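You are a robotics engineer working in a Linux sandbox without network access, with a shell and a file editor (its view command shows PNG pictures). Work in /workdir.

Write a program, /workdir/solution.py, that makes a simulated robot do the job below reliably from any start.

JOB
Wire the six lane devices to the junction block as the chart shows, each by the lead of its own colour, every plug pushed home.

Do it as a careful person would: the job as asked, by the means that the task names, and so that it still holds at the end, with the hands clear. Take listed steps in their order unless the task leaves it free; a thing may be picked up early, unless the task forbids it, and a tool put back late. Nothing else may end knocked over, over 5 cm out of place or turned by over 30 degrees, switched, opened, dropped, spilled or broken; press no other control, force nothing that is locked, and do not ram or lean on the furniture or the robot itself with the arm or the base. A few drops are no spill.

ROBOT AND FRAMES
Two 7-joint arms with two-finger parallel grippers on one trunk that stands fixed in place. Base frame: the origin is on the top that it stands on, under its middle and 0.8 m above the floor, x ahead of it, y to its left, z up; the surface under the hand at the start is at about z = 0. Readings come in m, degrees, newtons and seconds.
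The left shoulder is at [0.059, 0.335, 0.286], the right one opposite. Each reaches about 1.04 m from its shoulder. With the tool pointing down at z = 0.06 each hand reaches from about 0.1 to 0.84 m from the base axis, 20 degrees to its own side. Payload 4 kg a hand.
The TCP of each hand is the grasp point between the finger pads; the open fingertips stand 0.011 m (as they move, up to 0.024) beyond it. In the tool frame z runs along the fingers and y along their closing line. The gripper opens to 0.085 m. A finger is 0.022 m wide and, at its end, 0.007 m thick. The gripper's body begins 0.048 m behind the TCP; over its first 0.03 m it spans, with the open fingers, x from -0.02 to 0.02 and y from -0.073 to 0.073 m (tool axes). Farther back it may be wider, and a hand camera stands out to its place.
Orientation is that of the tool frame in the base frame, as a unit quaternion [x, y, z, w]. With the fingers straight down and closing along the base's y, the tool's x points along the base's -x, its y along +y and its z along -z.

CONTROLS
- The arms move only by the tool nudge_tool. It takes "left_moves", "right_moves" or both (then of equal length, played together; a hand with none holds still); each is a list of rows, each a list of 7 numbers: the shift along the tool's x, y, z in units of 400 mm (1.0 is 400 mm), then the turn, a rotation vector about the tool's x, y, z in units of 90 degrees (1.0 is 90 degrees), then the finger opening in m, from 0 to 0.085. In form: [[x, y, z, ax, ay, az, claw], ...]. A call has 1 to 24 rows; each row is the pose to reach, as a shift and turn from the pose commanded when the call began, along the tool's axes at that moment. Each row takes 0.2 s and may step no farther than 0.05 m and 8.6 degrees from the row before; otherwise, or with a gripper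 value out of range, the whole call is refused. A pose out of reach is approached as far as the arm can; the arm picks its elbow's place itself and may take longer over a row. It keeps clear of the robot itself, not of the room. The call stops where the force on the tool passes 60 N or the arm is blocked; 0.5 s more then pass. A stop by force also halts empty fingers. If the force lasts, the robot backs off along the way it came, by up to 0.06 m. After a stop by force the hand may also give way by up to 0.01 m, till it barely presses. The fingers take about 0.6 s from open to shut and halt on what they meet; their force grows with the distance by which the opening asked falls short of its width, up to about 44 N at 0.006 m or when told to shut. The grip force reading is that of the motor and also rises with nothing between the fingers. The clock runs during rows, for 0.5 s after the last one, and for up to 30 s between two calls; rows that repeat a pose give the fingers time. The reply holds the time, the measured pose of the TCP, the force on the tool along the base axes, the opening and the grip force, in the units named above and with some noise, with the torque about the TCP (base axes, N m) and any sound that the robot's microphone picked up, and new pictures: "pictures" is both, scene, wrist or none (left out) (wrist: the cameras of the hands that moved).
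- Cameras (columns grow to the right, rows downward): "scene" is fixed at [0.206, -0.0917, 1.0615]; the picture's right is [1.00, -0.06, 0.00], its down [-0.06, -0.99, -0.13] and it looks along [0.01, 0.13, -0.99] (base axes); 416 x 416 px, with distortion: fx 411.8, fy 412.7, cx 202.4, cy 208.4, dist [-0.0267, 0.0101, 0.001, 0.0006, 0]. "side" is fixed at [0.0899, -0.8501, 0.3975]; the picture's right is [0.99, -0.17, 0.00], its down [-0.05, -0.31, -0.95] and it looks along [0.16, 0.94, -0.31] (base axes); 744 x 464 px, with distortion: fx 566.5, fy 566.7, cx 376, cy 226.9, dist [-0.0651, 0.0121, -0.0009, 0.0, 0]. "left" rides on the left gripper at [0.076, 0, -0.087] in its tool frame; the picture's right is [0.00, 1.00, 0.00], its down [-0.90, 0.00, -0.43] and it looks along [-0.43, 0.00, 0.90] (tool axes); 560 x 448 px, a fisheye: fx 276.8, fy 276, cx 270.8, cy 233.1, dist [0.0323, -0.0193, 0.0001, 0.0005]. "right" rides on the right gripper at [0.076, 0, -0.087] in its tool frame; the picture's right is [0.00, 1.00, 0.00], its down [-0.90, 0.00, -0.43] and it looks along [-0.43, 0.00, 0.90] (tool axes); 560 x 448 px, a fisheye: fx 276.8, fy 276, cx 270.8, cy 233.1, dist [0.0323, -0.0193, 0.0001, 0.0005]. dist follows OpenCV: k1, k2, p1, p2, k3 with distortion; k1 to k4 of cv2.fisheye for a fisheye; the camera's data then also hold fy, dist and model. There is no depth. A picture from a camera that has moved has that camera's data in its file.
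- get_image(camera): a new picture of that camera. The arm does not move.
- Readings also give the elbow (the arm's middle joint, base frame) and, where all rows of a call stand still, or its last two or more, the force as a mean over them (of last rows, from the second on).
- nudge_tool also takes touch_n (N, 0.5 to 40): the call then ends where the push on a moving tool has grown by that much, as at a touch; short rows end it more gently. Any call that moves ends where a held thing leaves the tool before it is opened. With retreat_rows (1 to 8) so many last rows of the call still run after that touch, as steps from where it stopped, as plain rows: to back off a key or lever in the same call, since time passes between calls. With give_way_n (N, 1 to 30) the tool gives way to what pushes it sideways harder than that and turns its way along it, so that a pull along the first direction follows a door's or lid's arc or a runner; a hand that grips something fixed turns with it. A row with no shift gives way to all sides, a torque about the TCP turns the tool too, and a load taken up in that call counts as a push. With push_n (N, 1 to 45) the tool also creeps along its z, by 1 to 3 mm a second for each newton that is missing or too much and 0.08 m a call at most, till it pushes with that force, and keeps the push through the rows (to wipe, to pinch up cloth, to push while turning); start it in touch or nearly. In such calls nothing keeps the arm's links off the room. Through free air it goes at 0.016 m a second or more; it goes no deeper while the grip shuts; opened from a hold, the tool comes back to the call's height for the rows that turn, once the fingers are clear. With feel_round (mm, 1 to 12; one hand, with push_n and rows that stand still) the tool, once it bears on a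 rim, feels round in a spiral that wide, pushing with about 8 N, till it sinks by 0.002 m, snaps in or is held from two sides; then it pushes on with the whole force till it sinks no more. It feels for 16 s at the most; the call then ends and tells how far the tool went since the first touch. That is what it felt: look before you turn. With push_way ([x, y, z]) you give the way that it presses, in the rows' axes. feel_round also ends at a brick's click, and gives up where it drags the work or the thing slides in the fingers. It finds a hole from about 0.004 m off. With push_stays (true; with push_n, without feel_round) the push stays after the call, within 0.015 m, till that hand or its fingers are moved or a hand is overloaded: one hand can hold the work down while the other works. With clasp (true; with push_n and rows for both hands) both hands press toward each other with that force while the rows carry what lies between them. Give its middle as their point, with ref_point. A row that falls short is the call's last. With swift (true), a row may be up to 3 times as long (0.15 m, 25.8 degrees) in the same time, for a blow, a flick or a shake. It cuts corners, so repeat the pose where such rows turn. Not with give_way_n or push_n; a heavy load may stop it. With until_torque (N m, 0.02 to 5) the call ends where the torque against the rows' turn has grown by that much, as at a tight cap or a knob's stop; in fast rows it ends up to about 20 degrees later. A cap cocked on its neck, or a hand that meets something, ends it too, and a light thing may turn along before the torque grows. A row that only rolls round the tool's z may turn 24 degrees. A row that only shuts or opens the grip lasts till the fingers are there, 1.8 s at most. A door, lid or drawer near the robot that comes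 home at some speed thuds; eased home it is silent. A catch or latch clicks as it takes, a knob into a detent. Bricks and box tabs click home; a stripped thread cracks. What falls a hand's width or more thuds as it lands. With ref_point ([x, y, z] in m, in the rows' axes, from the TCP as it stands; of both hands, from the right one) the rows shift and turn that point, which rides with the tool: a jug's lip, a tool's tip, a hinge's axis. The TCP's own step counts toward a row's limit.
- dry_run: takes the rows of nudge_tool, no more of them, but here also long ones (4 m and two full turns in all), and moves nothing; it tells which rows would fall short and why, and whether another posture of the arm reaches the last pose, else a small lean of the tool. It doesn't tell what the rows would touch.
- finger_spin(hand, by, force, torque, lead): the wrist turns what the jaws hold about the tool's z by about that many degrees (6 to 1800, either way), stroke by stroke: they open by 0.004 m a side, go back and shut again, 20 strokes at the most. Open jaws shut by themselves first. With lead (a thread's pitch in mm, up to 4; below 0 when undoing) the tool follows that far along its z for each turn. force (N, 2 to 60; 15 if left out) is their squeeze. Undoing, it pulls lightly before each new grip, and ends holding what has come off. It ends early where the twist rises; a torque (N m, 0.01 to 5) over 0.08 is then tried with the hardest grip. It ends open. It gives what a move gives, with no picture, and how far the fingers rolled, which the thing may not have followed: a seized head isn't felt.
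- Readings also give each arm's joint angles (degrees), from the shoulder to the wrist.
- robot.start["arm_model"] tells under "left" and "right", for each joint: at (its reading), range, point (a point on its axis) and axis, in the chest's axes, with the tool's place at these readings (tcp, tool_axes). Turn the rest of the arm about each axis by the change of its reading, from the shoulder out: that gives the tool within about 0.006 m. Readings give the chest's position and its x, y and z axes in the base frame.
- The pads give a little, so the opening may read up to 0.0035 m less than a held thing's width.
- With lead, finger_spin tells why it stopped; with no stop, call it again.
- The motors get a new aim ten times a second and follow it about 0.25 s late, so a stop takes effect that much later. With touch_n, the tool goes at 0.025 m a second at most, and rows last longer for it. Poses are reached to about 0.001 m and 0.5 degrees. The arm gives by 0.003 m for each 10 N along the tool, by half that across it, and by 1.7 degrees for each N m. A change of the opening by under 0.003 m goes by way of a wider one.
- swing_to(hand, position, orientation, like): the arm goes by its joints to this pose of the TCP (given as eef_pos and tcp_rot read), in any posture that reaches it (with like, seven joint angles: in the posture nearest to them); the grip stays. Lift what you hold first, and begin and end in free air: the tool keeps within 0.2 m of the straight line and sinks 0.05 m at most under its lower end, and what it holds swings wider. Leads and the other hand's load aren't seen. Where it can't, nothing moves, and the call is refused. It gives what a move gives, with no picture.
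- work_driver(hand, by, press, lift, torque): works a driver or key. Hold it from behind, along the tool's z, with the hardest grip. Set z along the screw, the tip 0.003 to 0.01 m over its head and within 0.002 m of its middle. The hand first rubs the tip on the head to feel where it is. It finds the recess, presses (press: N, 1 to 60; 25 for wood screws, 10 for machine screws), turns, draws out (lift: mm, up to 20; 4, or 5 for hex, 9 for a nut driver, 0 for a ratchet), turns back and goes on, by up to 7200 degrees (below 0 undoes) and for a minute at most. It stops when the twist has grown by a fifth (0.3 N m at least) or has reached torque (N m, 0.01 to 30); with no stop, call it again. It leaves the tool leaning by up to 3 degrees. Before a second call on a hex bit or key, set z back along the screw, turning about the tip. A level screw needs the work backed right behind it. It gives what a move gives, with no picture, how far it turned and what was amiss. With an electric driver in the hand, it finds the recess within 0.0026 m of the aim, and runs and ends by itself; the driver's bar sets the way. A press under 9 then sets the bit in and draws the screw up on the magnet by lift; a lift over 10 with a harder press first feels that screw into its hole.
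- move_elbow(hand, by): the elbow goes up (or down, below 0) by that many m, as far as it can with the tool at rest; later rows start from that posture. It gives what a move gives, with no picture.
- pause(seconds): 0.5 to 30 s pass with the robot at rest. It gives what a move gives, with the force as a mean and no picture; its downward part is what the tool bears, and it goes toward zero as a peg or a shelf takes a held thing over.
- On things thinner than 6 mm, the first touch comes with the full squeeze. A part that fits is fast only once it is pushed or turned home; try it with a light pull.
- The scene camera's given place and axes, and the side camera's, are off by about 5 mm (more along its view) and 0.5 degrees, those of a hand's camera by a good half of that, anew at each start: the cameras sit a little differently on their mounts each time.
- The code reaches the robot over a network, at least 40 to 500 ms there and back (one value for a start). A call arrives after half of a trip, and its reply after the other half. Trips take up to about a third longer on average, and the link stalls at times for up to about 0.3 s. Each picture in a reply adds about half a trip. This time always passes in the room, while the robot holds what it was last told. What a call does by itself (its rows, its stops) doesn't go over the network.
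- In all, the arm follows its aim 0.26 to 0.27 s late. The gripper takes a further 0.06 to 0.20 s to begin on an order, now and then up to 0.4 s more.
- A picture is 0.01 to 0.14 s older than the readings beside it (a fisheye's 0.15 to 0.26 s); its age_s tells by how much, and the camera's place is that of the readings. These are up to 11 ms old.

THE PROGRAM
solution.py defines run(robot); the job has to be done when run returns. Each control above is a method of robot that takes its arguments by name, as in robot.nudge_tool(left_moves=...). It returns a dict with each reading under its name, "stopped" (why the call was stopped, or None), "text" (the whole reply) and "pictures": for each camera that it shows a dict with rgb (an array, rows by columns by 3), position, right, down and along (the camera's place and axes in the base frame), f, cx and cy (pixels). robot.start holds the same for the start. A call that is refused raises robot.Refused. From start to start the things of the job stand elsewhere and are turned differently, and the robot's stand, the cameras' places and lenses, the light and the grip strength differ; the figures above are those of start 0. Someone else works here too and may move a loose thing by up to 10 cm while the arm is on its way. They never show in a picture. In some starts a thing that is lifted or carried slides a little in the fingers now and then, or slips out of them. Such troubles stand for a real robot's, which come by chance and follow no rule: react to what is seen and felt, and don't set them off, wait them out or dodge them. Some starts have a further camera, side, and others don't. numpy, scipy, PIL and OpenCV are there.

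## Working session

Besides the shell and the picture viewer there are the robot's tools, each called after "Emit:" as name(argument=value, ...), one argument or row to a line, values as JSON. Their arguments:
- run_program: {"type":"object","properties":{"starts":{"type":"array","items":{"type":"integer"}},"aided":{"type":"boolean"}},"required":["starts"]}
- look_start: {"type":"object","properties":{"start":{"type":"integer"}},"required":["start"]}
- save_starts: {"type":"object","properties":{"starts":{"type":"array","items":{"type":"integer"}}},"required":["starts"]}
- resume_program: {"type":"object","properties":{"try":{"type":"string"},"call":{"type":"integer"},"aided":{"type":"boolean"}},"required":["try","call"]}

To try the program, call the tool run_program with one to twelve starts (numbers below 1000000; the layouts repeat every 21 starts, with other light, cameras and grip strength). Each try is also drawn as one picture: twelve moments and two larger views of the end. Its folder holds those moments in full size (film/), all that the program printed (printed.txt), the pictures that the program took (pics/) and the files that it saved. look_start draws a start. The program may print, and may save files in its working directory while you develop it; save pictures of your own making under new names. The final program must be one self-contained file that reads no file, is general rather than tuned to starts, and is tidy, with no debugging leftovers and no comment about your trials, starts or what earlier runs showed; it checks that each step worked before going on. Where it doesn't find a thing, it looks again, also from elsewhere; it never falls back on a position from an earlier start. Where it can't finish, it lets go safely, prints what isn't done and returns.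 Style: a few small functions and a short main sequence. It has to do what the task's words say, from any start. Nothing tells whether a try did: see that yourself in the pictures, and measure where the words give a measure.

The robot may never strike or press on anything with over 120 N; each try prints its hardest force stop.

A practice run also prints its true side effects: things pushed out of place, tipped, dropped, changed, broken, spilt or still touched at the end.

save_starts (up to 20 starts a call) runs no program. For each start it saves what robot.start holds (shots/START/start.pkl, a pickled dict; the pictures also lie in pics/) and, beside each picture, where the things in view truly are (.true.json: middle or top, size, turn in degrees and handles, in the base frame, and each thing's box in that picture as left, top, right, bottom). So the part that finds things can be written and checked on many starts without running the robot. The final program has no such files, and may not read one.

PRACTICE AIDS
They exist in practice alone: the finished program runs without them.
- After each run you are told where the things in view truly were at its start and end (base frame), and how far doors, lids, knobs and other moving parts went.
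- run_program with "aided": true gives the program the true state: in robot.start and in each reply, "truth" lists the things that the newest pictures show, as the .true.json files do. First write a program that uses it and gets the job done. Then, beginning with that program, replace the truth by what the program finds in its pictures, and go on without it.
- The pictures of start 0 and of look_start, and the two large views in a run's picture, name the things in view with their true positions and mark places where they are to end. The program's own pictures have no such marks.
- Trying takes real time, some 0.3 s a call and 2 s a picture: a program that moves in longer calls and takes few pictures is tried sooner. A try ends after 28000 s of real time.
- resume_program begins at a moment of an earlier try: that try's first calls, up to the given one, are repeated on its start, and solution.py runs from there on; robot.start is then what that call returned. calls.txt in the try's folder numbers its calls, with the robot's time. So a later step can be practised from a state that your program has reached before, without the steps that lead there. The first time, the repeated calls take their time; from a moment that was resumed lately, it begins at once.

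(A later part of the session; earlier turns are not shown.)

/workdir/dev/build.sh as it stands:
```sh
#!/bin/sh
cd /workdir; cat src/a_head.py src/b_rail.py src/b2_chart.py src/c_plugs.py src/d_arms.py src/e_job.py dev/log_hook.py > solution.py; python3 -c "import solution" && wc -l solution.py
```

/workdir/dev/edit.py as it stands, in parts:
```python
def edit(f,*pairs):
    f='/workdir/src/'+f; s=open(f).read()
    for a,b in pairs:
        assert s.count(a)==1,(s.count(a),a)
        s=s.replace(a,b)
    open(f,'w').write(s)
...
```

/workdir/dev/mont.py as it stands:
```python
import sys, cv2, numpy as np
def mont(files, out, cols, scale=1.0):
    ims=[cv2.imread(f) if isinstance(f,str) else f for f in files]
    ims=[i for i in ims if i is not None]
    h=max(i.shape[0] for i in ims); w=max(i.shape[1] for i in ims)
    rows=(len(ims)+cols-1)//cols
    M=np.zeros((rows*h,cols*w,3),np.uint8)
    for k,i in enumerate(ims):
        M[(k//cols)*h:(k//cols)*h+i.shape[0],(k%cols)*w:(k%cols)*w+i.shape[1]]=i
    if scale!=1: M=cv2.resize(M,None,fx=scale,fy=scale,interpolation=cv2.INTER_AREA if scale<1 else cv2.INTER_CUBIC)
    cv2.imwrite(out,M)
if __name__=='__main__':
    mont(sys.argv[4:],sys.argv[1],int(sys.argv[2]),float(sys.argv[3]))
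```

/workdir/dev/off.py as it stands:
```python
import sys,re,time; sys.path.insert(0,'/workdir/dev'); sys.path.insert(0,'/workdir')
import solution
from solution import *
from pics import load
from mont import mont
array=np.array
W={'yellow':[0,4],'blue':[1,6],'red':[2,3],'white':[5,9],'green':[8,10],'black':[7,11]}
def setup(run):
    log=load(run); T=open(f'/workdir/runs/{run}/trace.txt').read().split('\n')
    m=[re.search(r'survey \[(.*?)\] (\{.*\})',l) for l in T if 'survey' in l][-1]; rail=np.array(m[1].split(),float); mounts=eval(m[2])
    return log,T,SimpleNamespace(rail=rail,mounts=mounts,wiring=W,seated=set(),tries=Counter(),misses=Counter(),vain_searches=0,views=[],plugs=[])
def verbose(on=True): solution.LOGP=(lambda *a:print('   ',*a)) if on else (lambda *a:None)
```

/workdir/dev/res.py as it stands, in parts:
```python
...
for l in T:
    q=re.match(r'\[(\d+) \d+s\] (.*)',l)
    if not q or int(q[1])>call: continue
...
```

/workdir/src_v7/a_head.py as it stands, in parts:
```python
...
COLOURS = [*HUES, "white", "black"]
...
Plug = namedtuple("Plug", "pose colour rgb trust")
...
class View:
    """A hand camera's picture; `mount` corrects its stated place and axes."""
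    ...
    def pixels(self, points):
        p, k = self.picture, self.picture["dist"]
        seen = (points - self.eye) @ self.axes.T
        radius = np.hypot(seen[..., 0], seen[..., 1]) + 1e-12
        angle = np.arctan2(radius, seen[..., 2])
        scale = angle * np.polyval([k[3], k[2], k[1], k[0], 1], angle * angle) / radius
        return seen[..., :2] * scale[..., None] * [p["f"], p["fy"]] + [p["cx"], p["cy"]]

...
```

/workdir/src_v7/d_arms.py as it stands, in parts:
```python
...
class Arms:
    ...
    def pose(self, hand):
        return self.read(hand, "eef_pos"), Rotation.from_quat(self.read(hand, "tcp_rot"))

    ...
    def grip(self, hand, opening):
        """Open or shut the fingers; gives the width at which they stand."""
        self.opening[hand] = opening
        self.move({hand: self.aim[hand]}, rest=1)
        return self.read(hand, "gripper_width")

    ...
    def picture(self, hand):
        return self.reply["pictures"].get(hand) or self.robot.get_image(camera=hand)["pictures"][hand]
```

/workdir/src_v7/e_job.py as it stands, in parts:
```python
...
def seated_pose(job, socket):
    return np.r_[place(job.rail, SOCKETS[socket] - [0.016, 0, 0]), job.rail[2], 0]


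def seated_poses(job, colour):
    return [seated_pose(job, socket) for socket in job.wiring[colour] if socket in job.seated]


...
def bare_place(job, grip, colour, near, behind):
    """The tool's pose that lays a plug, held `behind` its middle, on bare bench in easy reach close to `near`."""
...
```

```bash
cd /workdir && sed -n 700,990p solution.py
```

```text
    pose, (cord, clear) = plug.pose, follow_cord(view, plug, 18)
    busy = strangers(view, pose, cord[clear > 0.2, :3])
    under = {opening: cv2.boxFilter(busy, -1, size, normalize=False) for opening, size in [(GAP, (37, 29)), (SHUT, (15, 31))]}
    around = cv2.boxFilter(busy, -1, (47, 27), normalize=False)
    entries = [Entry([moved(pose, along), pose], GAP, along, 0) for along in np.linspace(-0.056, 0.056, 29)]
    entries += [Entry([moved(pose, along, across), moved(pose, along), pose], SHUT, along, 0)
                for along in (0.043, 0.052, 0.061) for across in np.linspace(-0.028, 0.028, 9)]
    entries += [Entry([cord[k] - [0, 0, 0.004, 0, 0]], GAP, 0, 0.034 + 0.006 * k)
                for k in range(1, 15) if clear[k - 1:k + 2].min() > 0.2]

    def cost(entry):
        start = entry.path[0]
        offset = seen_from(pose[[0, 1, 3]], start[:3])
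        cell = tuple(np.round(1000 * (offset - ZONE[0, 0])[:2]).astype(int))
        slide = np.linalg.norm(offset[:2])
        rubs = seen_from(job.rail, start[:3])[0] > -0.014 - 0.065 * abs(np.sin(np.radians(start[3] - job.rail[2])))
        effort = [35, 35, -50][misses % 3] + 200 * slide if entry.behind else 400 * slide + 20 * misses * (slide < 0.025)
        return under[entry.opening][cell] + 0.3 * around[cell] + effort + 1000 * rubs

    return sorted(entries, key=cost)[:8] + [Entry([pose], GAP, 0, 0)]


def bare_place(job, grip, colour, near, behind):
    """The tool's pose that lays a plug, held `behind` its middle, on bare bench in easy reach close to `near`."""
    points = place(job.rail, BENCH)
    shown = np.array([view.shows(points) for view in job.views]) + 1e-6
    odd = np.average(np.where(shown > 1, [np.clip(oddness(view, points) - 0.8, 0, 1) for view in job.views], 1), 0, shown)
    cost = (cv2.blur(odd, (25, 35)) + (BENCH[..., 0] > -0.075))[::4, ::4].ravel()
    spots = points[::4, ::4, :2].reshape(-1, 2)
    cost += 0.5 * np.linalg.norm(spots - near[:2], axis=1)
    for other in COLOURS:
        loose = [plug.pose for plug in job.plugs if plug.colour == other]
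        ends = loose + seated_poses(job, other)
        cost += sum(0.2 * (np.linalg.norm(spots - pose[:2], axis=1) < 0.05) for pose in loose)
        if ends and other != colour:
            cost += 0.12 * np.exp(-(cdist(spots, cord_between(ends[0], ends[-1])).min(1) / 0.04) ** 2)
    for spot in spots[cost.argsort()]:
        pose = np.r_[spot, 0.009, job.rail[2] - HANDS[grip.hand] * grip.flip / 6, 0]
        for lean in (0, -12, -24) if behind else (grip.lean,):
            goal = grip_pose(moved(pose, -behind), grip._replace(lean=lean))
            retake = grip_pose(moved(pose, -0.02), Grip(grip.hand, 0, 0))
            if within_reach(job, grip.hand, *goal) and within_reach(job, grip.hand, *retake):
                return goal
    raise Trouble("there is no room to lay a plug down")


# ---------------------------------------------------------------- picking and plugging

def visit(job, goals, **options):
    """Take a hand to its goal; a hand without one waits at its own end of the rail."""
    waiting = {hand: (place(job.rail, [-0.05, side * 0.3, 0.17]), tool(job.rail[2], -10)) for hand, side in HANDS.items()}
    return job.arms.move({**waiting, **goals}, **options)


def find_again(job, view, plug):
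    """The plug as a closer picture shows it, or None; where cords hide its colour, its outline in the same place will do."""
    pose = fit_plug(view, plug.pose, [0.002, 0.002, 0, 5, 0])
    spots = [spot for spot in spots_on_bench(view, job.rail) if np.linalg.norm(spot[:2] - pose[:2]) < 0.04]
    there = judge_plug(view, pose)
    seen = [other for other in [there, *plugs_in(job, view, [pose[:3], *spots])]
            if other.colour == plug.colour and other.trust > 0.3]
    if seen:
        best = max(seen, key=lambda other: other.trust - 5 * np.linalg.norm(other.pose[:2] - plug.pose[:2]))
        return best._replace(pose=fit_plug(view, best.pose, [0.001, 0.001, 0, 2, 0]))
    if there.trust < 0.45 and alike(pose, plug.pose, 0.005) and edge_scores(view, pose[None], 0.001)[0] > 0.62:
        return plug._replace(pose=pose)
    return None


def hover(job, plug, socket):
    """Bring a hand over a plug and measure it anew: (plug, hand, view), or None if it is not there."""
    here = seen_from(job.rail, plug.pose[:3])[1]
    hands = [hand for hand, side in HANDS.items() if side * here > -0.16]
    hands.sort(key=lambda hand: -HANDS[hand] * (here + SOCKET_Y[socket]))
    viewpoints = deque([(-0.064, 0, 0.185), (-0.06, 0.055, 0.18), (-0.06, -0.055, 0.18), (-0.11, 0, 0.17)])
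    viewpoints.rotate(-(job.tries[socket] // 3))
    visit(job, {})
    for hand in hands:
        job.arms.unwind(hand)
    for _ in range(4):
        seen, grip = None, choose_grip(job, hands, [plug.pose], viewpoints[0])
        if grip and visit(job, {grip.hand: hover_pose(plug.pose, grip, viewpoints[0])}, rest=3):
            view = View(job.arms.picture(grip.hand), job.mounts[grip.hand])
            seen = find_again(job, view, plug)
        if not seen:
            viewpoints.rotate(-1)
        elif alike(seen.pose, plug.pose, 0.012):
            return seen, grip.hand, view
        plug = seen or plug
    return None


def take_hold(job, grip, entry):
    """Come down at the entry, slide along its path, brushing cords aside, and shut the fingers; True if they hold."""
    arms, hand = job.arms, grip.hand
    (position, orientation), *slides = (grip_pose(pose, grip) for pose in entry.path)
    arms.opening[hand] = entry.opening
    if not arms.move_exactly(hand, position + 0.04 * UP, orientation):
        return False
    arms.shift(hand, -0.04 * UP, touch_n=6)
    if arms.pose(hand)[0][2] > position[2] + 0.0025 + 0.003 * bool(entry.behind):
        return False
    for pose in slides:
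        if np.linalg.norm(pose[0] - arms.aim[hand][0]) > 0.002:
            arms.move({hand: pose}, touch_n=5)
        if np.linalg.norm(pose[0] - arms.aim[hand][0]) > 0.02:
            arms.move({hand: (position, orientation)}, touch_n=5)
            return False
        if arms.opening[hand] == SHUT:
            arms.grip(hand, GAP)
    width = arms.grip(hand, SHUT)
    return width > 0.0006


def holds(arms, hand):
    """Whether the fingers are shut on a plug's body."""
    return abs(arms.read(hand, "gripper_width") - 0.016) < 0.0025


def carry(arms, hand, position, orientation, pull=5):
    """Take what the hand holds to this pose; if a cord holds it back, give the cord some slack and return False."""
    start = arms.aim[hand][0]
    if arms.move({hand: (position, orientation)}, touch_n=pull):
        return True
    back = start - arms.aim[hand][0]
    arms.shift(hand, min(np.linalg.norm(back), 0.015) * unit(back))
    return False


def lift(arms, hand, height, pull=5):
    position, orientation = arms.aim[hand]
    return carry(arms, hand, np.r_[position[:2], height], orientation, pull)


def press(arms, hand, way, newtons):
    """Use the arm's give to bear on a held plug with about this force; gives how far along `way` the hand stands."""
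    arms.shift(hand, (newtons + arms.read(hand, "ft_force") @ way) / STIFFNESS * way, rest=2)
    return arms.pose(hand)[0] @ way


def push_home(job, hand):
    """Push the held plug inward till it bears; True if it then stands a light pull."""
    arms, inward = job.arms, turn(job.rail[2]).apply([1.0, 0, 0])
    arms.shift(hand, 0.045 * inward, touch_n=22)
    home = press(arms, hand, inward, 6)
    fast = home - press(arms, hand, inward, -6) < 0.0026
    if fast:
        press(arms, hand, inward, 10)
        press(arms, hand, inward, 0)
    arms.aim[hand] = arms.pose(hand)
    return fast


def plug_in(job, hand, socket, above):
    """Carry the plug, held with the TCP so far `above` its axis, to its socket; True if it snaps in there and holds."""
    arms, pull = job.arms, min(5 + job.tries[socket] / 2, 12)
    before, orientation = place(job.rail, SOCKETS[socket] + [-0.046, 0, above]), tool(job.rail[2])
    if not (lift(arms, hand, CARRY_Z, pull) and carry(arms, hand, np.r_[before[:2], CARRY_Z], orientation, pull)):
        return False
    for feel in (False, True):
        if not (arms.move_exactly(hand, before, orientation, step=0.012) and holds(arms, hand)):
            return False
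        arms.heard.discard("snap")
        if feel:
            arms.move({hand: arms.aim[hand]}, rest=4, push_n=18, push_way=[-1, 0, 0], feel_round=6)
            arms.aim[hand] = arms.pose(hand)
        if push_home(job, hand) and "snap" in arms.heard:
            return True
    arms.move({hand: (before, orientation)}, step=0.01)
    return False


def lay_down(job, grip, plug, socket, behind):
    """Put the held plug where it is easier to take, drawing it out backwards if it is held by its cord."""
    arms, hand = job.arms, grip.hand
    position, orientation = bare_place(job, grip, plug.colour, (2 * plug.pose + seated_pose(job, socket)) / 3, behind)
    if not behind or arms.shift(hand, 0.04 * UP + 0.03 * unit(arms.aim[hand][0] - plug.pose[:3]), touch_n=5):
        lift(arms, hand, CARRY_Z + behind / 2)
        carry(arms, hand, np.r_[position[:2], arms.aim[hand][0][2]], orientation)
    arms.shift(hand, (position[2] - arms.aim[hand][0][2]) * UP, touch_n=4)


def let_go(arms, hand):
    """Open the fingers and rise, giving slack to any cord that hangs on them."""
    arms.grip(hand, GAP)
    for _ in range(5):
        if arms.shift(hand, max(0.11 - arms.aim[hand][0][2], 0.01) * UP - [0.004, 0, 0], touch_n=3):
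            break
        arms.shift(hand, 0.02 * unit(arms.read(hand, "ft_force") * [1, 1, 0]), touch_n=3)


def deliver(job, grip, entry, plug, socket):
    """Seat the plug just taken; one that is not held square to its socket, or does not go in, is laid in a better place."""
    arms, hand = job.arms, grip.hand
    above, behind = arms.pose(hand)[0][2] - 0.0075, entry.behind or 0.025 * (not holds(arms, hand))
    if not behind and entry.along < 0.016:   # draw the pin out from under the cords that were brushed forward
        arms.shift(hand, moved(plug.pose, entry.along - 0.02)[:3] - plug.pose[:3] + 0.003 * UP, touch_n=5)
    if behind or grip.lean or grip.flip or not within_reach(job, hand, *grip_pose(seated_pose(job, socket), grip)):
        job.misses[socket] = 0
    elif plug_in(job, hand, socket, above):
        job.seated.add(socket)
    if socket not in job.seated and arms.read(hand, "gripper_width") > 0.0006:
        lay_down(job, grip, plug, socket, behind)


def wire(job, plug, socket):
    """One attempt to bring a plug from the bench into its socket."""
    found = hover(job, plug, socket)
    if found is None:
        return
    plug, hand, view = found
    for entry in choose_entries(job, view, plug, job.misses[socket]):
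        grip = choose_grip(job, [hand], entry.path)
        if grip:
            job.misses[socket] += 1
            if take_hold(job, grip, entry):
                deliver(job, grip, entry, plug, socket)
            let_go(job.arms, hand)
            return


def feels_home(job, socket):
    """Take hold of whatever sits in a socket, push it home and try it."""
    arms, hand = job.arms, "left" if SOCKET_Y[socket] > 0 else "right"
    position, orientation = grip_pose(moved(seated_pose(job, socket), -0.003), Grip(hand, 0, 0))
    arms.opening[hand] = GAP
    visit(job, {hand: (position + 0.06 * UP - [0.006, 0, 0], orientation)})
    for _ in range(2):
        if arms.move_exactly(hand, position + 0.025 * UP, orientation) and arms.shift(hand, -0.025 * UP, touch_n=6):
            break
    fast = arms.pose(hand)[0][2] < position[2] + 0.005 and arms.grip(hand, SHUT) > 0.013 and push_home(job, hand)
    let_go(arms, hand)
    return fast


def inspect(job):
    """Look at every socket; feel those that do not look as they are thought to be, and those whose plug cannot be got."""
    job.arms.heard.discard("pop")
    views = views_from(job, -0.04, 0.17, 0.15, 0)
    for colour, sockets in job.wiring.items():
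        for socket in sockets:
            seated, elusive = socket in job.seated, not job.plugs or job.tries[socket] > 4
            if looks_home(job, views, colour, socket) != seated or (elusive and not seated):
                (job.seated.add if feels_home(job, socket) else job.seated.discard)(socket)


def wire_all(job):
    """One plug a round; the sockets are inspected at the end and whenever something has gone amiss."""
    for _ in range(40):
        job.plugs = loose_plugs(job)
        if job.plugs:
            plug, socket = next_move(job, job.plugs)
            wire(job, plug, socket)
            job.tries[socket] += 1
            amiss = job.tries[socket] % 3 == 0 or "pop" in job.arms.heard
        else:
            job.vain_searches += 1
            amiss = True
        if amiss or len(job.seated) == 12:
            inspect(job)
        if (len(job.seated) == 12 and "pop" not in job.arms.heard) or job.vain_searches > 5:
            return


def clear_hands(arms):
    """Set down whatever is still held and raise both hands."""
    for hand in HANDS:
        if arms.opening[hand] == SHUT:
            arms.shift(hand, (0.023 - arms.aim[hand][0][2]) * UP, touch_n=4)
            let_go(arms, hand)
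        arms.shift(hand, max(0.2 - arms.aim[hand][0][2], 0) * UP)


def run(robot):
    arms = Arms(robot)
    job = SimpleNamespace(arms=arms, wiring={}, seated=set(), tries=Counter(), misses=Counter(), vain_searches=0)
    try:
        job.rail, job.mounts, views = calibrate(arms, *locate_rail(arms))
        job.wiring = learn_wiring(arms, job.rail, job.mounts, views)
        wire_all(job)
    except (Trouble, robot.Refused) as trouble:
        print(f"Giving up: {trouble}.")
    clear_hands(arms)
    unfinished = [colour for colour in COLOURS if colour not in job.wiring or free_sockets(job, colour)]
    print(f"Not done: the {', '.join(unfinished)} lead(s)." if unfinished else "All six leads are wired as the chart shows.")
```

```bash
cd /workdir && sh dev/tr.sh 019_start735019 | sed -n 1,40p | cut -c1-420; cat dev/calls.py | head -40; sed -n 185,215p runs/019_start735019/calls.txt | cut -c1-220
```

```text
== 019_start735019
11 >>> white 9 | 16 entry [ 0.036 -0.   ] 0.024 
161 >>> yellow 4 | 166 entry [ 0.043 -0.014] 0.0 
184 >>> blue 1 | 186 grip Grip(hand='left', lean=-12, flip=0) | 189 entry [0. 0.] 0.024 Grip(hand='left', lean=-12, flip=0) | 193 lay down [0.3214 0.4095 0.0322] 0.0 | 195 HEARD pop | 195 STOP (left hand): touch | 199 MISS | 212 FELT 6 True
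234 >>> blue 1 | 236 grip Grip(hand='left', lean=-12, flip=0) | 239 entry [0. 0.] 0.024 Grip(hand='left', lean=-12, flip=0) | 243 lay down [0.3216 0.2575 0.0322] 0.0 | 248 MISS
272 >>> black 7 | 277 entry [0.024 0.   ] 0.024 
293 >>> yellow 0 | 298 entry [ 0.036 -0.   ] 0.024  | 317 END 12 14 | 
import sys; sys.path.insert(0,'/workdir/dev')
from off import *
run=sys.argv[1]; log,T,job=setup(run)
for a in sys.argv[2:]:
    h={'l':'left','r':'right'}[a[-1]]; i,j=map(int,a[:-1].split('-'))
    for i in range(i,j+1):
        n,k,o=log[i]
        if f'{h}_eef_pos' not in o: continue
        print(i,n[:5],{a:b for a,b in k.items() if 'moves' not in a and a!='pictures'}, (1000*seen_from(job.rail,np.array(o[f'{h}_eef_pos']))).round().astype(int), o[f'{h}_ft_force'], o[f'{h}_gripper_width'], 'STOP' if o.get('stopped') else '', o.get('heard') or '')
    print()
185 355.6 s nudge_tool
186 355.6 s dry_run
187 358.6 s nudge_tool
188 358.7 s get_image
189 359.1 s dry_run
190 360.5 s nudge_tool
191 363.5 s nudge_tool
192 365.6 s nudge_tool
193 367.1 s nudge_tool
194 369.7 s nudge_tool
195 376.8 s nudge_tool
196 377.5 s nudge_tool
197 380.2 s nudge_tool
198 381.6 s nudge_tool
199 385.3 s nudge_tool
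200 387.9 s nudge_tool
201 389.7 s nudge_tool
202 390.9 s nudge_tool
203 391.9 s nudge_tool
204 393.4 s nudge_tool
205 394.6 s nudge_tool
206 396.2 s nudge_tool
207 397.4 s nudge_tool
208 398.6 s nudge_tool
209 399.8 s nudge_tool
210 400.9 s nudge_tool
211 402.1 s nudge_tool
212 405.0 s nudge_tool
213 407.6 s nudge_tool
214 413.5 s nudge_tool
215 413.5 s dry_run
```

```bash
cd /workdir && for r in $(ls runs | grep -E '^01[789]'); do sh dev/tr.sh $r | grep -E 'lay down' | sed -E "s/^/$r /" | grep -oE '^[0-9]+_start[0-9]+ [0-9]+ >>> [a-z]+ [0-9]+|lay down \[[^]]*\] [0-9.]+|HEARD pop|STOP[^|]*' | tr '\n' ' ' ; echo; done | grep -v '^$'; cat dev/edit.py | head -30
```

```text
017_start101 203 >>> green 8 lay down [ 0.1092 -0.0668  0.031 ] 0.10600000000000001 STOP (right hand): touch  
017_start104 249 >>> blue 1 lay down [0.3668 0.2779 0.031 ] 0.0 STOP (left hand): touch  
017_start84 53 >>> white 9 lay down [ 0.3232 -0.4089  0.0322] 0.0 
017_start86 11 >>> white 9 STOP (right hand): touch  lay down [ 0.3183 -0.2324  0.0324] 0.0 STOP (right hand): touch  017_start86 234 >>> blue 6 STOP (left hand): touch  lay down [0.3134 0.0876 0.0322] 0.0 017_start86 273 >>> blue 1 lay down [0.3212 0.1916 0.0322] 0.0 
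017_start87 168 >>> black 11 lay down [ 0.3222 -0.4087  0.0322] 0.0 017_start87 228 >>> blue 6 lay down [0.3215 0.2233 0.0322] 0.0 
018_start105 54 >>> white 9 lay down [ 0.3217 -0.4086  0.0322] 0.0 
018_start107 10 >>> white 9 lay down [ 0.318  -0.2323  0.0324] 0.0 018_start107 224 >>> blue 6 lay down [0.3138 0.0877 0.0322] 0.0 STOP (left hand): touch  018_start107 260 >>> blue 1 lay down [0.3218 0.1997 0.0322] 0.0 
018_start108 163 >>> black 11 lay down [ 0.3221 -0.4073  0.0322] 0.0 
018_start110 10 >>> white 9 lay down [ 0.3116 -0.2177  0.031 ] 0.0 018_start110 140 >>> red 2 lay down [0.272  0.0864 0.031 ] 0.088 018_start110 223 >>> white 9 lay down [ 0.3482 -0.2497  0.0322] 0.0 
018_start113 164 >>> blue 1 lay down [0.2789 0.1742 0.0324] 0.0 
018_start118 74 >>> white 9 lay down [ 0.32  -0.274  0.031] 0.0 
019_start105008 164 >>> blue 1 lay down [0.2781 0.1734 0.0324] 0.0 
019_start2100 56 >>> white 9 lay down [ 0.3225 -0.4077  0.0322] 0.0 
019_start52502 10 >>> white 9 lay down [ 0.3178 -0.2311  0.0324] 0.0 019_start52502 230 >>> blue 6 lay down [0.314  0.0889 0.0322] 0.0 019_start52502 268 >>> blue 1 lay down [0.3225 0.4089 0.0322] 0.0 
019_start630017 207 >>> green 8 lay down [ 0.1102 -0.0675  0.031 ] 0.10600000000000001 STOP (right hand): touch  
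019_start735019 184 >>> blue 1 lay down [0.3214 0.4095 0.0322] 0.0 HEARD pop STOP (left hand): touch  019_start735019 234 >>> blue 1 lay down [0.3216 0.2575 0.0322] 0.0 
019_start73503 164 >>> black 11 lay down [ 0.3216 -0.4159  0.0322] 0.0 
019_start840005 10 >>> white 9 lay down [ 0.3108 -0.2174  0.031 ] 0.0 019_start840005 141 >>> red 2 STOP (left hand): touch  lay down [0.2633 0.0787 0.031 ] 0.088 
def edit(f,*pairs):
    f='/workdir/src/'+f; s=open(f).read()
    for a,b in pairs:
        assert s.count(a)==1,(s.count(a),a)
        s=s.replace(a,b)
    open(f,'w').write(s)
def between(f,a,b,new):
    f='/workdir/src/'+f; s=open(f).read(); i=s.index(a); j=s.index(b,i) if b else len(s)
    open(f,'w').write(s[:i]+new+s[j:])
```

```bash
cd /workdir && python3 dev/calls.py 019_start735019 186-213l | cut -c1-200; cat dev/off.py | head -60; cat dev/lay.py | head -40; cat dev/pics.py | head -30
```

```text
187 nudge {} [-120  227   83] [0.5, -1.3, 0.0] 0.0849  
190 nudge {} [-98 258  72] [-0.4, -0.7, 0.8] 0.024  
191 nudge {'touch_n': 6} [-97 258  32] [0.1, 0.1, 0.4] 0.024  
192 nudge {} [-98 258  33] [0.9, -1.6, -0.6] 0.016  
193 nudge {'touch_n': 5} [-109  242   36] [-0.4, -0.2, 0.3] 0.016  
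194 nudge {'touch_n': 5} [-109  242   81] [-0.1, -0.3, 0.1] 0.016  
195 nudge {'touch_n': 5} [-78 390  81] [0.0, -2.1, 0.1] 0.016 STOP pop
196 nudge {} [-82 376  81] [-1.0, -0.9, -0.5] 0.016  
197 nudge {'touch_n': 4} [-82 376  33] [-0.5, -1.8, 0.0] 0.016  
198 nudge {} [-82 376  33] [0.4, 0.2, 0.5] 0.0243  
199 nudge {'touch_n': 3} [-85 376 111] [-0.1, -1.1, 0.1] 0.0243  
200 nudge {} [-40 170 150] [-0.4, 0.8, -0.5] 0.0853  
201 nudge {} [-51 301 170] [0.5, 0.4, 0.2] 0.0853  
202 nudge {} [-51 301 170] [-0.3, -0.4, 0.1] 0.0853  
203 nudge {} [-51 301 170] [0.0, 0.4, -0.1] 0.0853  
204 nudge {'touch_n': 6} [-51 301 170] [-0.4, 0.0, 0.6] 0.0853  
205 nudge {} [-51 301 170] [0.1, 0.2, 0.5] 0.0853  
206 nudge {'touch_n': 22} [-51 301 170] [0.9, -1.0, 0.7] 0.0853 STOP snap
207 nudge {} [-51 301 170] [0.0, 0.3, 0.3] 0.0853  
208 nudge {} [-51 301 170] [0.6, 0.0, 0.2] 0.0853  
209 nudge {} [-51 301 170] [0.2, -0.5, 0.8] 0.0853  
210 nudge {} [-51 301 170] [-0.7, 0.3, -0.9] 0.0853  
211 nudge {} [-51 301 170] [0.8, -0.2, -0.7] 0.0853  
212 nudge {'touch_n': 3} [-51 301 170] [0.3, 0.5, 0.9] 0.0853  
213 nudge {} [-61 180 200] [0.6, 0.7, 0.1] 0.0853  

import sys,re,time; sys.path.insert(0,'/workdir/dev'); sys.path.insert(0,'/workdir')
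import solution
from solution import *
from pics import load
from mont import mont
array=np.array
W={'yellow':[0,4],'blue':[1,6],'red':[2,3],'white':[5,9],'green':[8,10],'black':[7,11]}
def setup(run):
    log=load(run); T=open(f'/workdir/runs/{run}/trace.txt').read().split('\n')
    m=[re.search(r'survey \[(.*?)\] (\{.*\})',l) for l in T if 'survey' in l][-1]; rail=np.array(m[1].split(),float); mounts=eval(m[2])
    return log,T,SimpleNamespace(rail=rail,mounts=mounts,wiring=W,seated=set(),tries=Counter(),misses=Counter(),vain_searches=0,views=[],plugs=[])
def verbose(on=True): solution.LOGP=(lambda *a:print('   ',*a)) if on else (lambda *a:None)
import sys,glob; sys.path.insert(0,'/workdir/dev')
from off import *
verbose(False)
def layouts():
    L={}
    for d in sorted(glob.glob('/workdir/runs/01[1-9]*')):
        try: T=open(d+'/trace.txt').read().split('\n')
        except Exception: continue
        try:
            m=[re.search(r'survey \[(.*?)\] (\{.*\})',l) for l in T if 'survey' in l][-1]; rail=np.array(m[1].split(),float)
            l=[l for l in T[:[i for i,l in enumerate(T) if '>>>' in l][0]] if ' plugs ' in l][-1]
        except Exception: continue
        plugs=[Plug(np.array([int(x)/1000,int(y)/1000,0.008,int(a),0]),[k for k in COLOURS if k[:3]==c][0],None,0.7) for c,x,y,a in re.findall(r'(\w\w\w)\((-?\d+),(-?\d+),(-?\d+)\)',l)]
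        if len(plugs)==12: L[int(d.split('start')[1])%21]=(rail,plugs)
    return L
if __name__=='__main__':
    for k,(rail,plugs) in sorted(layouts().items()):
        job=SimpleNamespace(rail=rail,wiring=W,seated=set(),tries=Counter())
        desc=' '.join(f"{p.colour[:3]}({q[0]*100:.0f},{q[1]*100:.0f},{p.pose[3]:.0f})" for p in sorted(plugs,key=lambda p:-p.pose[1]) for q in [seen_from(rail,p.pose[:3])])
        out=[]
        while plugs:
            p,s=next_move(job,plugs); mate=[q for q in plugs if q is not p and q.colour==p.colour]; g=seated_pose(job,s)
            x=f'X{abs(g[1]-mate[0].pose[1])*100:.0f}' if mate and (g[1]>mate[0].pose[1])!=(p.pose[1]>mate[0].pose[1]) else ''
            out.append((s<5 or s==6,f'{p.colour[:3]}{s}{x}')); job.seated.add(s); plugs=[q for q in plugs if q is not p]
        if len(sys.argv)>1: print(k,desc)
        print(k,' '.join(o for l,o in out if l),'|',' '.join(o for l,o in out if not l))
import sys,pickle,cv2,numpy as np
sys.path.insert(0,'/workdir/dev')
from mont import mont
def load(run):
    log=pickle.load(open(f'/workdir/runs/{run}/log.pkl','rb'))
    for n,k,o in log[1:]:
        for h,p in o.get('pictures',{}).items():
            if p['rgb'].ndim<3: p['rgb']=cv2.imdecode(p['rgb'],1)
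    return log
if __name__=='__main__':
    # usage: cols scale run:idx[l|r] ...
    ims=[]; cache={}
    for a in sys.argv[3:]:
        if ':' in a: run,a=a.split(':')
        if run not in cache: cache={run:load(run)}
        log=cache[run]; want=a[-1] if a[-1] in 'lr' else ''; i=int(a.rstrip('lr'))
        for h,p in log[i][2]['pictures'].items():
            if h.startswith(want):
                im=p['rgb'][:330,:,::-1].copy(); cv2.putText(im,f'{run[-7:]} {i} {h}',(3,322),0,0.55,(0,255,255),1); ims.append(im)
    mont(ims,'/tmp/m1.png',int(sys.argv[1]),float(sys.argv[2]))
```

```bash
cd /workdir && python3 - <<'E'
import sys; sys.path.insert(0,'dev')
from edit import edit
edit('e_job.py' if __import__('os').path.exists('src/e_job.py') else 'e_job',
("""    cost += 0.5 * np.linalg.norm(spots - near[:2], axis=1)
""","""    cost += 0.5 * np.linalg.norm(spots - near[:2], axis=1)
    for mate in seated_poses(job, colour):   # a taut cord would pull the lead's other plug out
        cost += 3 * np.maximum(np.linalg.norm(spots - mate[:2], axis=1) - 0.32, 0)
"""))
E
sh dev/build.sh; sed -n 1,12p runs/019_start735019/trace.txt | cut -c1-260; grep -n -B8 'lay down' runs/019_start735019/trace.txt | cut -c1-260 | head -30
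```

```text
1044 solution.py
[2 11s] rail 11.0 [0.4   0.009 0.   ]
[6 25s] survey [0.3994 0.0096 0.0805] {'left': array([-0.0004,  0.002 , -0.0014,  0.0007,  0.0036,  0.0007]), 'right': array([-0.0014,  0.0001, -0.0009,  0.0014,  0.001 , -0.0007])} 27
[10 36s] {'yellow': [0, 4], 'blue': [1, 6], 'red': [2, 3], 'white': [5, 9], 'green': [8, 10], 'black': [7, 11]}
[11 39s] plugs red(328,109,12)96 red(356,33,10)95 yel(271,138,21)95 yel(271,63,20)95 gre(338,-13,14)94 gre(359,-91,14)94 whi(238,-65,-18)93 blu(324,195,21)93 blu(296,270,21)89 bla(312,-202,-2)85 whi(221,-142,-17)80 bla(308,-283,-2)80
[11 39s] costs red2:4.09 red3:4.69 yel0:3.92 yel4:4.17 gre8:6.03 gre10:3.94 whi5:7.34 blu6:6.16 blu1:3.70 bla7:3.91 whi9:3.64 bla11:3.69
[11 39s] >>> white 9
[13 45s] grip Grip(hand='right', lean=0, flip=0)
[15 48s] hover [([0.2225, -0.142, 0.008, -12.2673, 0.0], 0.78), ([0.2225, -0.1421, 0.008, -13.0564, 0.0], 0.77), ([0.2224, -0.142, 0.008, -13.1024, 0.0], 0.78), ([0.2225, -0.1421, 0.008, -12.7696, 0.0], 0.78)] [0.0016 0.0002 4.4507] [0.8]
[15 48s] straight 138 best [15] misses 0
[16 48s] entry [ 0.036 -0.   ] 0.024 behind 0 Grip(hand='right', lean=0, flip=0)
[18 52s] down [ 0.001  -0.0003  0.0005] [ 1.  -0.4  0.3]
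[20 55s] pick [ 0.0004 -0.0005  0.0007] 0.0162 [ 0.2 -0.5 -0.5]
117-[184 350s] costs yel0:2.61 whi5:2.54 blu1:2.39 bla7:2.87
118-[184 350s] >>> blue 1
119-[186 356s] grip Grip(hand='left', lean=-12, flip=0)
120-[188 359s] hover [([0.2987, 0.2655, 0.008, 55.6758, 0.0], 0.77), ([0.2986, 0.2655, 0.008, 55.8442, 0.0], 0.78), ([0.2986, 0.2656, 0.008, 56.1294, 0.0], 0.77), ([0.2988, 0.2656, 0.008, 55.9666, 0.0], 0.77)] [ 0.0001 -0.0002  0.7725] [0.77]
121-[188 359s] straight 0 best [0] misses 0
122-[189 359s] entry [0. 0.] 0.024 behind 0 Grip(hand='left', lean=-12, flip=0)
123-[191 364s] down [0.0015 0.0001 0.0013] [0.1 0.1 0.4]
124-[192 366s] pick [0.0006 0.0002 0.0015] 0.016 [ 0.9 -1.6 -0.6]
125:[193 367s] lay down [0.3214 0.4095 0.0322] 0.0
--
164-[234 447s] costs yel0:2.50 bla7:2.50 blu1:2.49
165-[234 447s] >>> blue 1
166-[236 456s] grip Grip(hand='left', lean=-12, flip=0)
167-[238 458s] hover [([0.3049, 0.3506, 0.008, 33.8741, 0.0], 0.77), ([0.3049, 0.3505, 0.008, 33.7072, 0.0], 0.77), ([0.3049, 0.3507, 0.008, 34.2206, 0.0], 0.77), ([0.305, 0.3505, 0.008, 33.3799, 0.0], 0.77)] [ 0.0004  0.0002 -0.6292] [0.77]
168-[238 458s] straight 0 best [0] misses 0
169-[239 458s] entry [0. 0.] 0.024 behind 0 Grip(hand='left', lean=-12, flip=0)
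170-[241 463s] down [-0.0014  0.0003 -0.0008] [-0.5  0.1  0.9]
171-[242 464s] pick [-0.0013  0.0003 -0.0007] 0.016 [ 0.1 -0.2  0.2]
172:[243 466s] lay down [0.3216 0.2575 0.0322] 0.0
```

```bash
cd /workdir && cat > dev/bare.py <<'E'
import sys,glob,os; sys.path.insert(0,'/workdir/dev')
from off import *
verbose(False)
ims=[]
for run in sys.argv[1:]:
    log,T,job=setup(run); cur=None
    for n,l in enumerate(T):
        m=re.match(r'\[(\d+) \d+s\] (.*)',l)
        if not m: continue
        i,t=int(m[1]),m[2]
        if t.startswith('plugs'):
            job.plugs=[Plug(np.array([int(x)/1000,int(y)/1000,0.008,int(a),0]),[k for k in COLOURS if k[:3]==c][0],None,0.7) for c,x,y,a in re.findall(r'(\w\w\w)\((-?\d+),(-?\d+),(-?\d+)\)',t)]
            job.views=[]; j=i
            while len(log[j][2].get('pictures',{}))==2 and log[j][0]=='nudge_tool' and len(job.views)<6:
                job.views+=[View(p,job.mounts[h]) for h,p in log[j][2]['pictures'].items()]; j-=1
        if t.startswith('>>>'): colour,s=t.split()[1],int(t.split()[2]); job.seated.add(s)
        if t.startswith('hover'): 
            q=re.search(r'\(\[(.*?)\]',t); pose=np.array(eval(q[1])) if q else None
        if t.startswith('entry'): grip=eval(t[t.index('Grip'):])
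        if t.startswith('MISS') or t.startswith('lay down'): job.seated.discard(s)
        if t.startswith('lay down'):
            if pose is None: continue
            behind=float(t.split(']')[1]); old=np.array(t[t.index('[')+1:t.index(']')].split(),float)
            new=bare_place(job,grip,colour,(2*pose+seated_pose(job,s))/3,behind)[0]
            mates=seated_poses(job,colour)
            d=lambda p:[round(float(np.linalg.norm(p[:2]-m[:2])),2) for m in mates]
            print(run,colour,s,'from',pose[:2].round(3),'old',old[:2].round(3),d(old),'new',new[:2].round(3),d(new))
            if np.linalg.norm(old-new)>0.02:
                v=job.views[0 if grip.hand=='left' else 1]; im=v.picture['rgb'][:,:,::-1].copy()
                for p,c in ((old,(0,0,255)),(new,(0,255,0))): cv2.circle(im,np.int32(v.pixels(np.r_[p[:2],0.008])).tolist(),12,c,2)
                cv2.putText(im,run[-10:],(3,322),0,0.55,(0,255,255),1); ims.append(im[:330])
if ims: mont(ims,'/tmp/m1.png',3,1.0)
E
python3 dev/bare.py 017_start84 017_start86 017_start87 017_start104 018_start105 018_start108 018_start110 018_start113 018_start118 019_start2100 019_start52502 019_start735019 019_start73503
```

```text
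017_start84 white 9 from [ 0.253 -0.286] old [ 0.323 -0.409] [] new [ 0.323 -0.409] []
017_start86 white 9 from [ 0.225 -0.247] old [ 0.318 -0.232] [] new [ 0.318 -0.232] []
017_start86 blue 6 from [0.286 0.23 ] old [0.313 0.088] [] new [0.313 0.088] []
017_start86 blue 1 from [0.264 0.305] old [0.321 0.192] [] new [0.321 0.192] []
017_start87 black 11 from [ 0.282 -0.361] old [ 0.322 -0.409] [0.32] new [ 0.322 -0.409] [0.32]
017_start87 blue 6 from [0.303 0.276] old [0.322 0.223] [] new [0.321 0.223] []
017_start104 blue 1 from [0.37  0.215] old [0.367 0.278] [0.39] new [0.367 0.134] [0.25]
018_start105 white 9 from [ 0.252 -0.286] old [ 0.322 -0.409] [] new [ 0.322 -0.409] []
018_start108 black 11 from [ 0.284 -0.364] old [ 0.322 -0.407] [0.32] new [ 0.322 -0.407] [0.32]
018_start110 white 9 from [ 0.245 -0.231] old [ 0.312 -0.218] [] new [ 0.312 -0.218] []
018_start110 red 2 from [0.421 0.09 ] old [0.272 0.086] [0.19] new [0.272 0.086] [0.19]
018_start110 white 9 from [ 0.292 -0.258] old [ 0.348 -0.25 ] [0.2] new [ 0.348 -0.25 ] [0.2]
018_start113 blue 1 from [0.205 0.188] old [0.279 0.174] [] new [0.279 0.174] []
018_start118 white 9 from [ 0.265 -0.239] old [ 0.32  -0.274] [] new [ 0.32  -0.274] []
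019_start2100 white 9 from [ 0.253 -0.285] old [ 0.322 -0.408] [] new [ 0.323 -0.408] []
019_start52502 white 9 from [ 0.224 -0.246] old [ 0.318 -0.231] [] new [ 0.318 -0.231] []
019_start52502 blue 6 from [0.286 0.231] old [0.314 0.089] [] new [0.314 0.089] []
019_start52502 blue 1 from [0.264 0.306] old [0.322 0.409] [] new [0.323 0.409] []
019_start735019 blue 1 from [0.299 0.266] old [0.321 0.41 ] [0.42] new [ 0.202 -0.007] [0.18]
019_start735019 blue 1 from [0.305 0.351] old [0.322 0.258] [0.27] new [0.322 0.257] [0.27]
019_start73503 black 11 from [ 0.282 -0.362] old [ 0.322 -0.416] [0.33] new [ 0.322 -0.416] [0.33]
```

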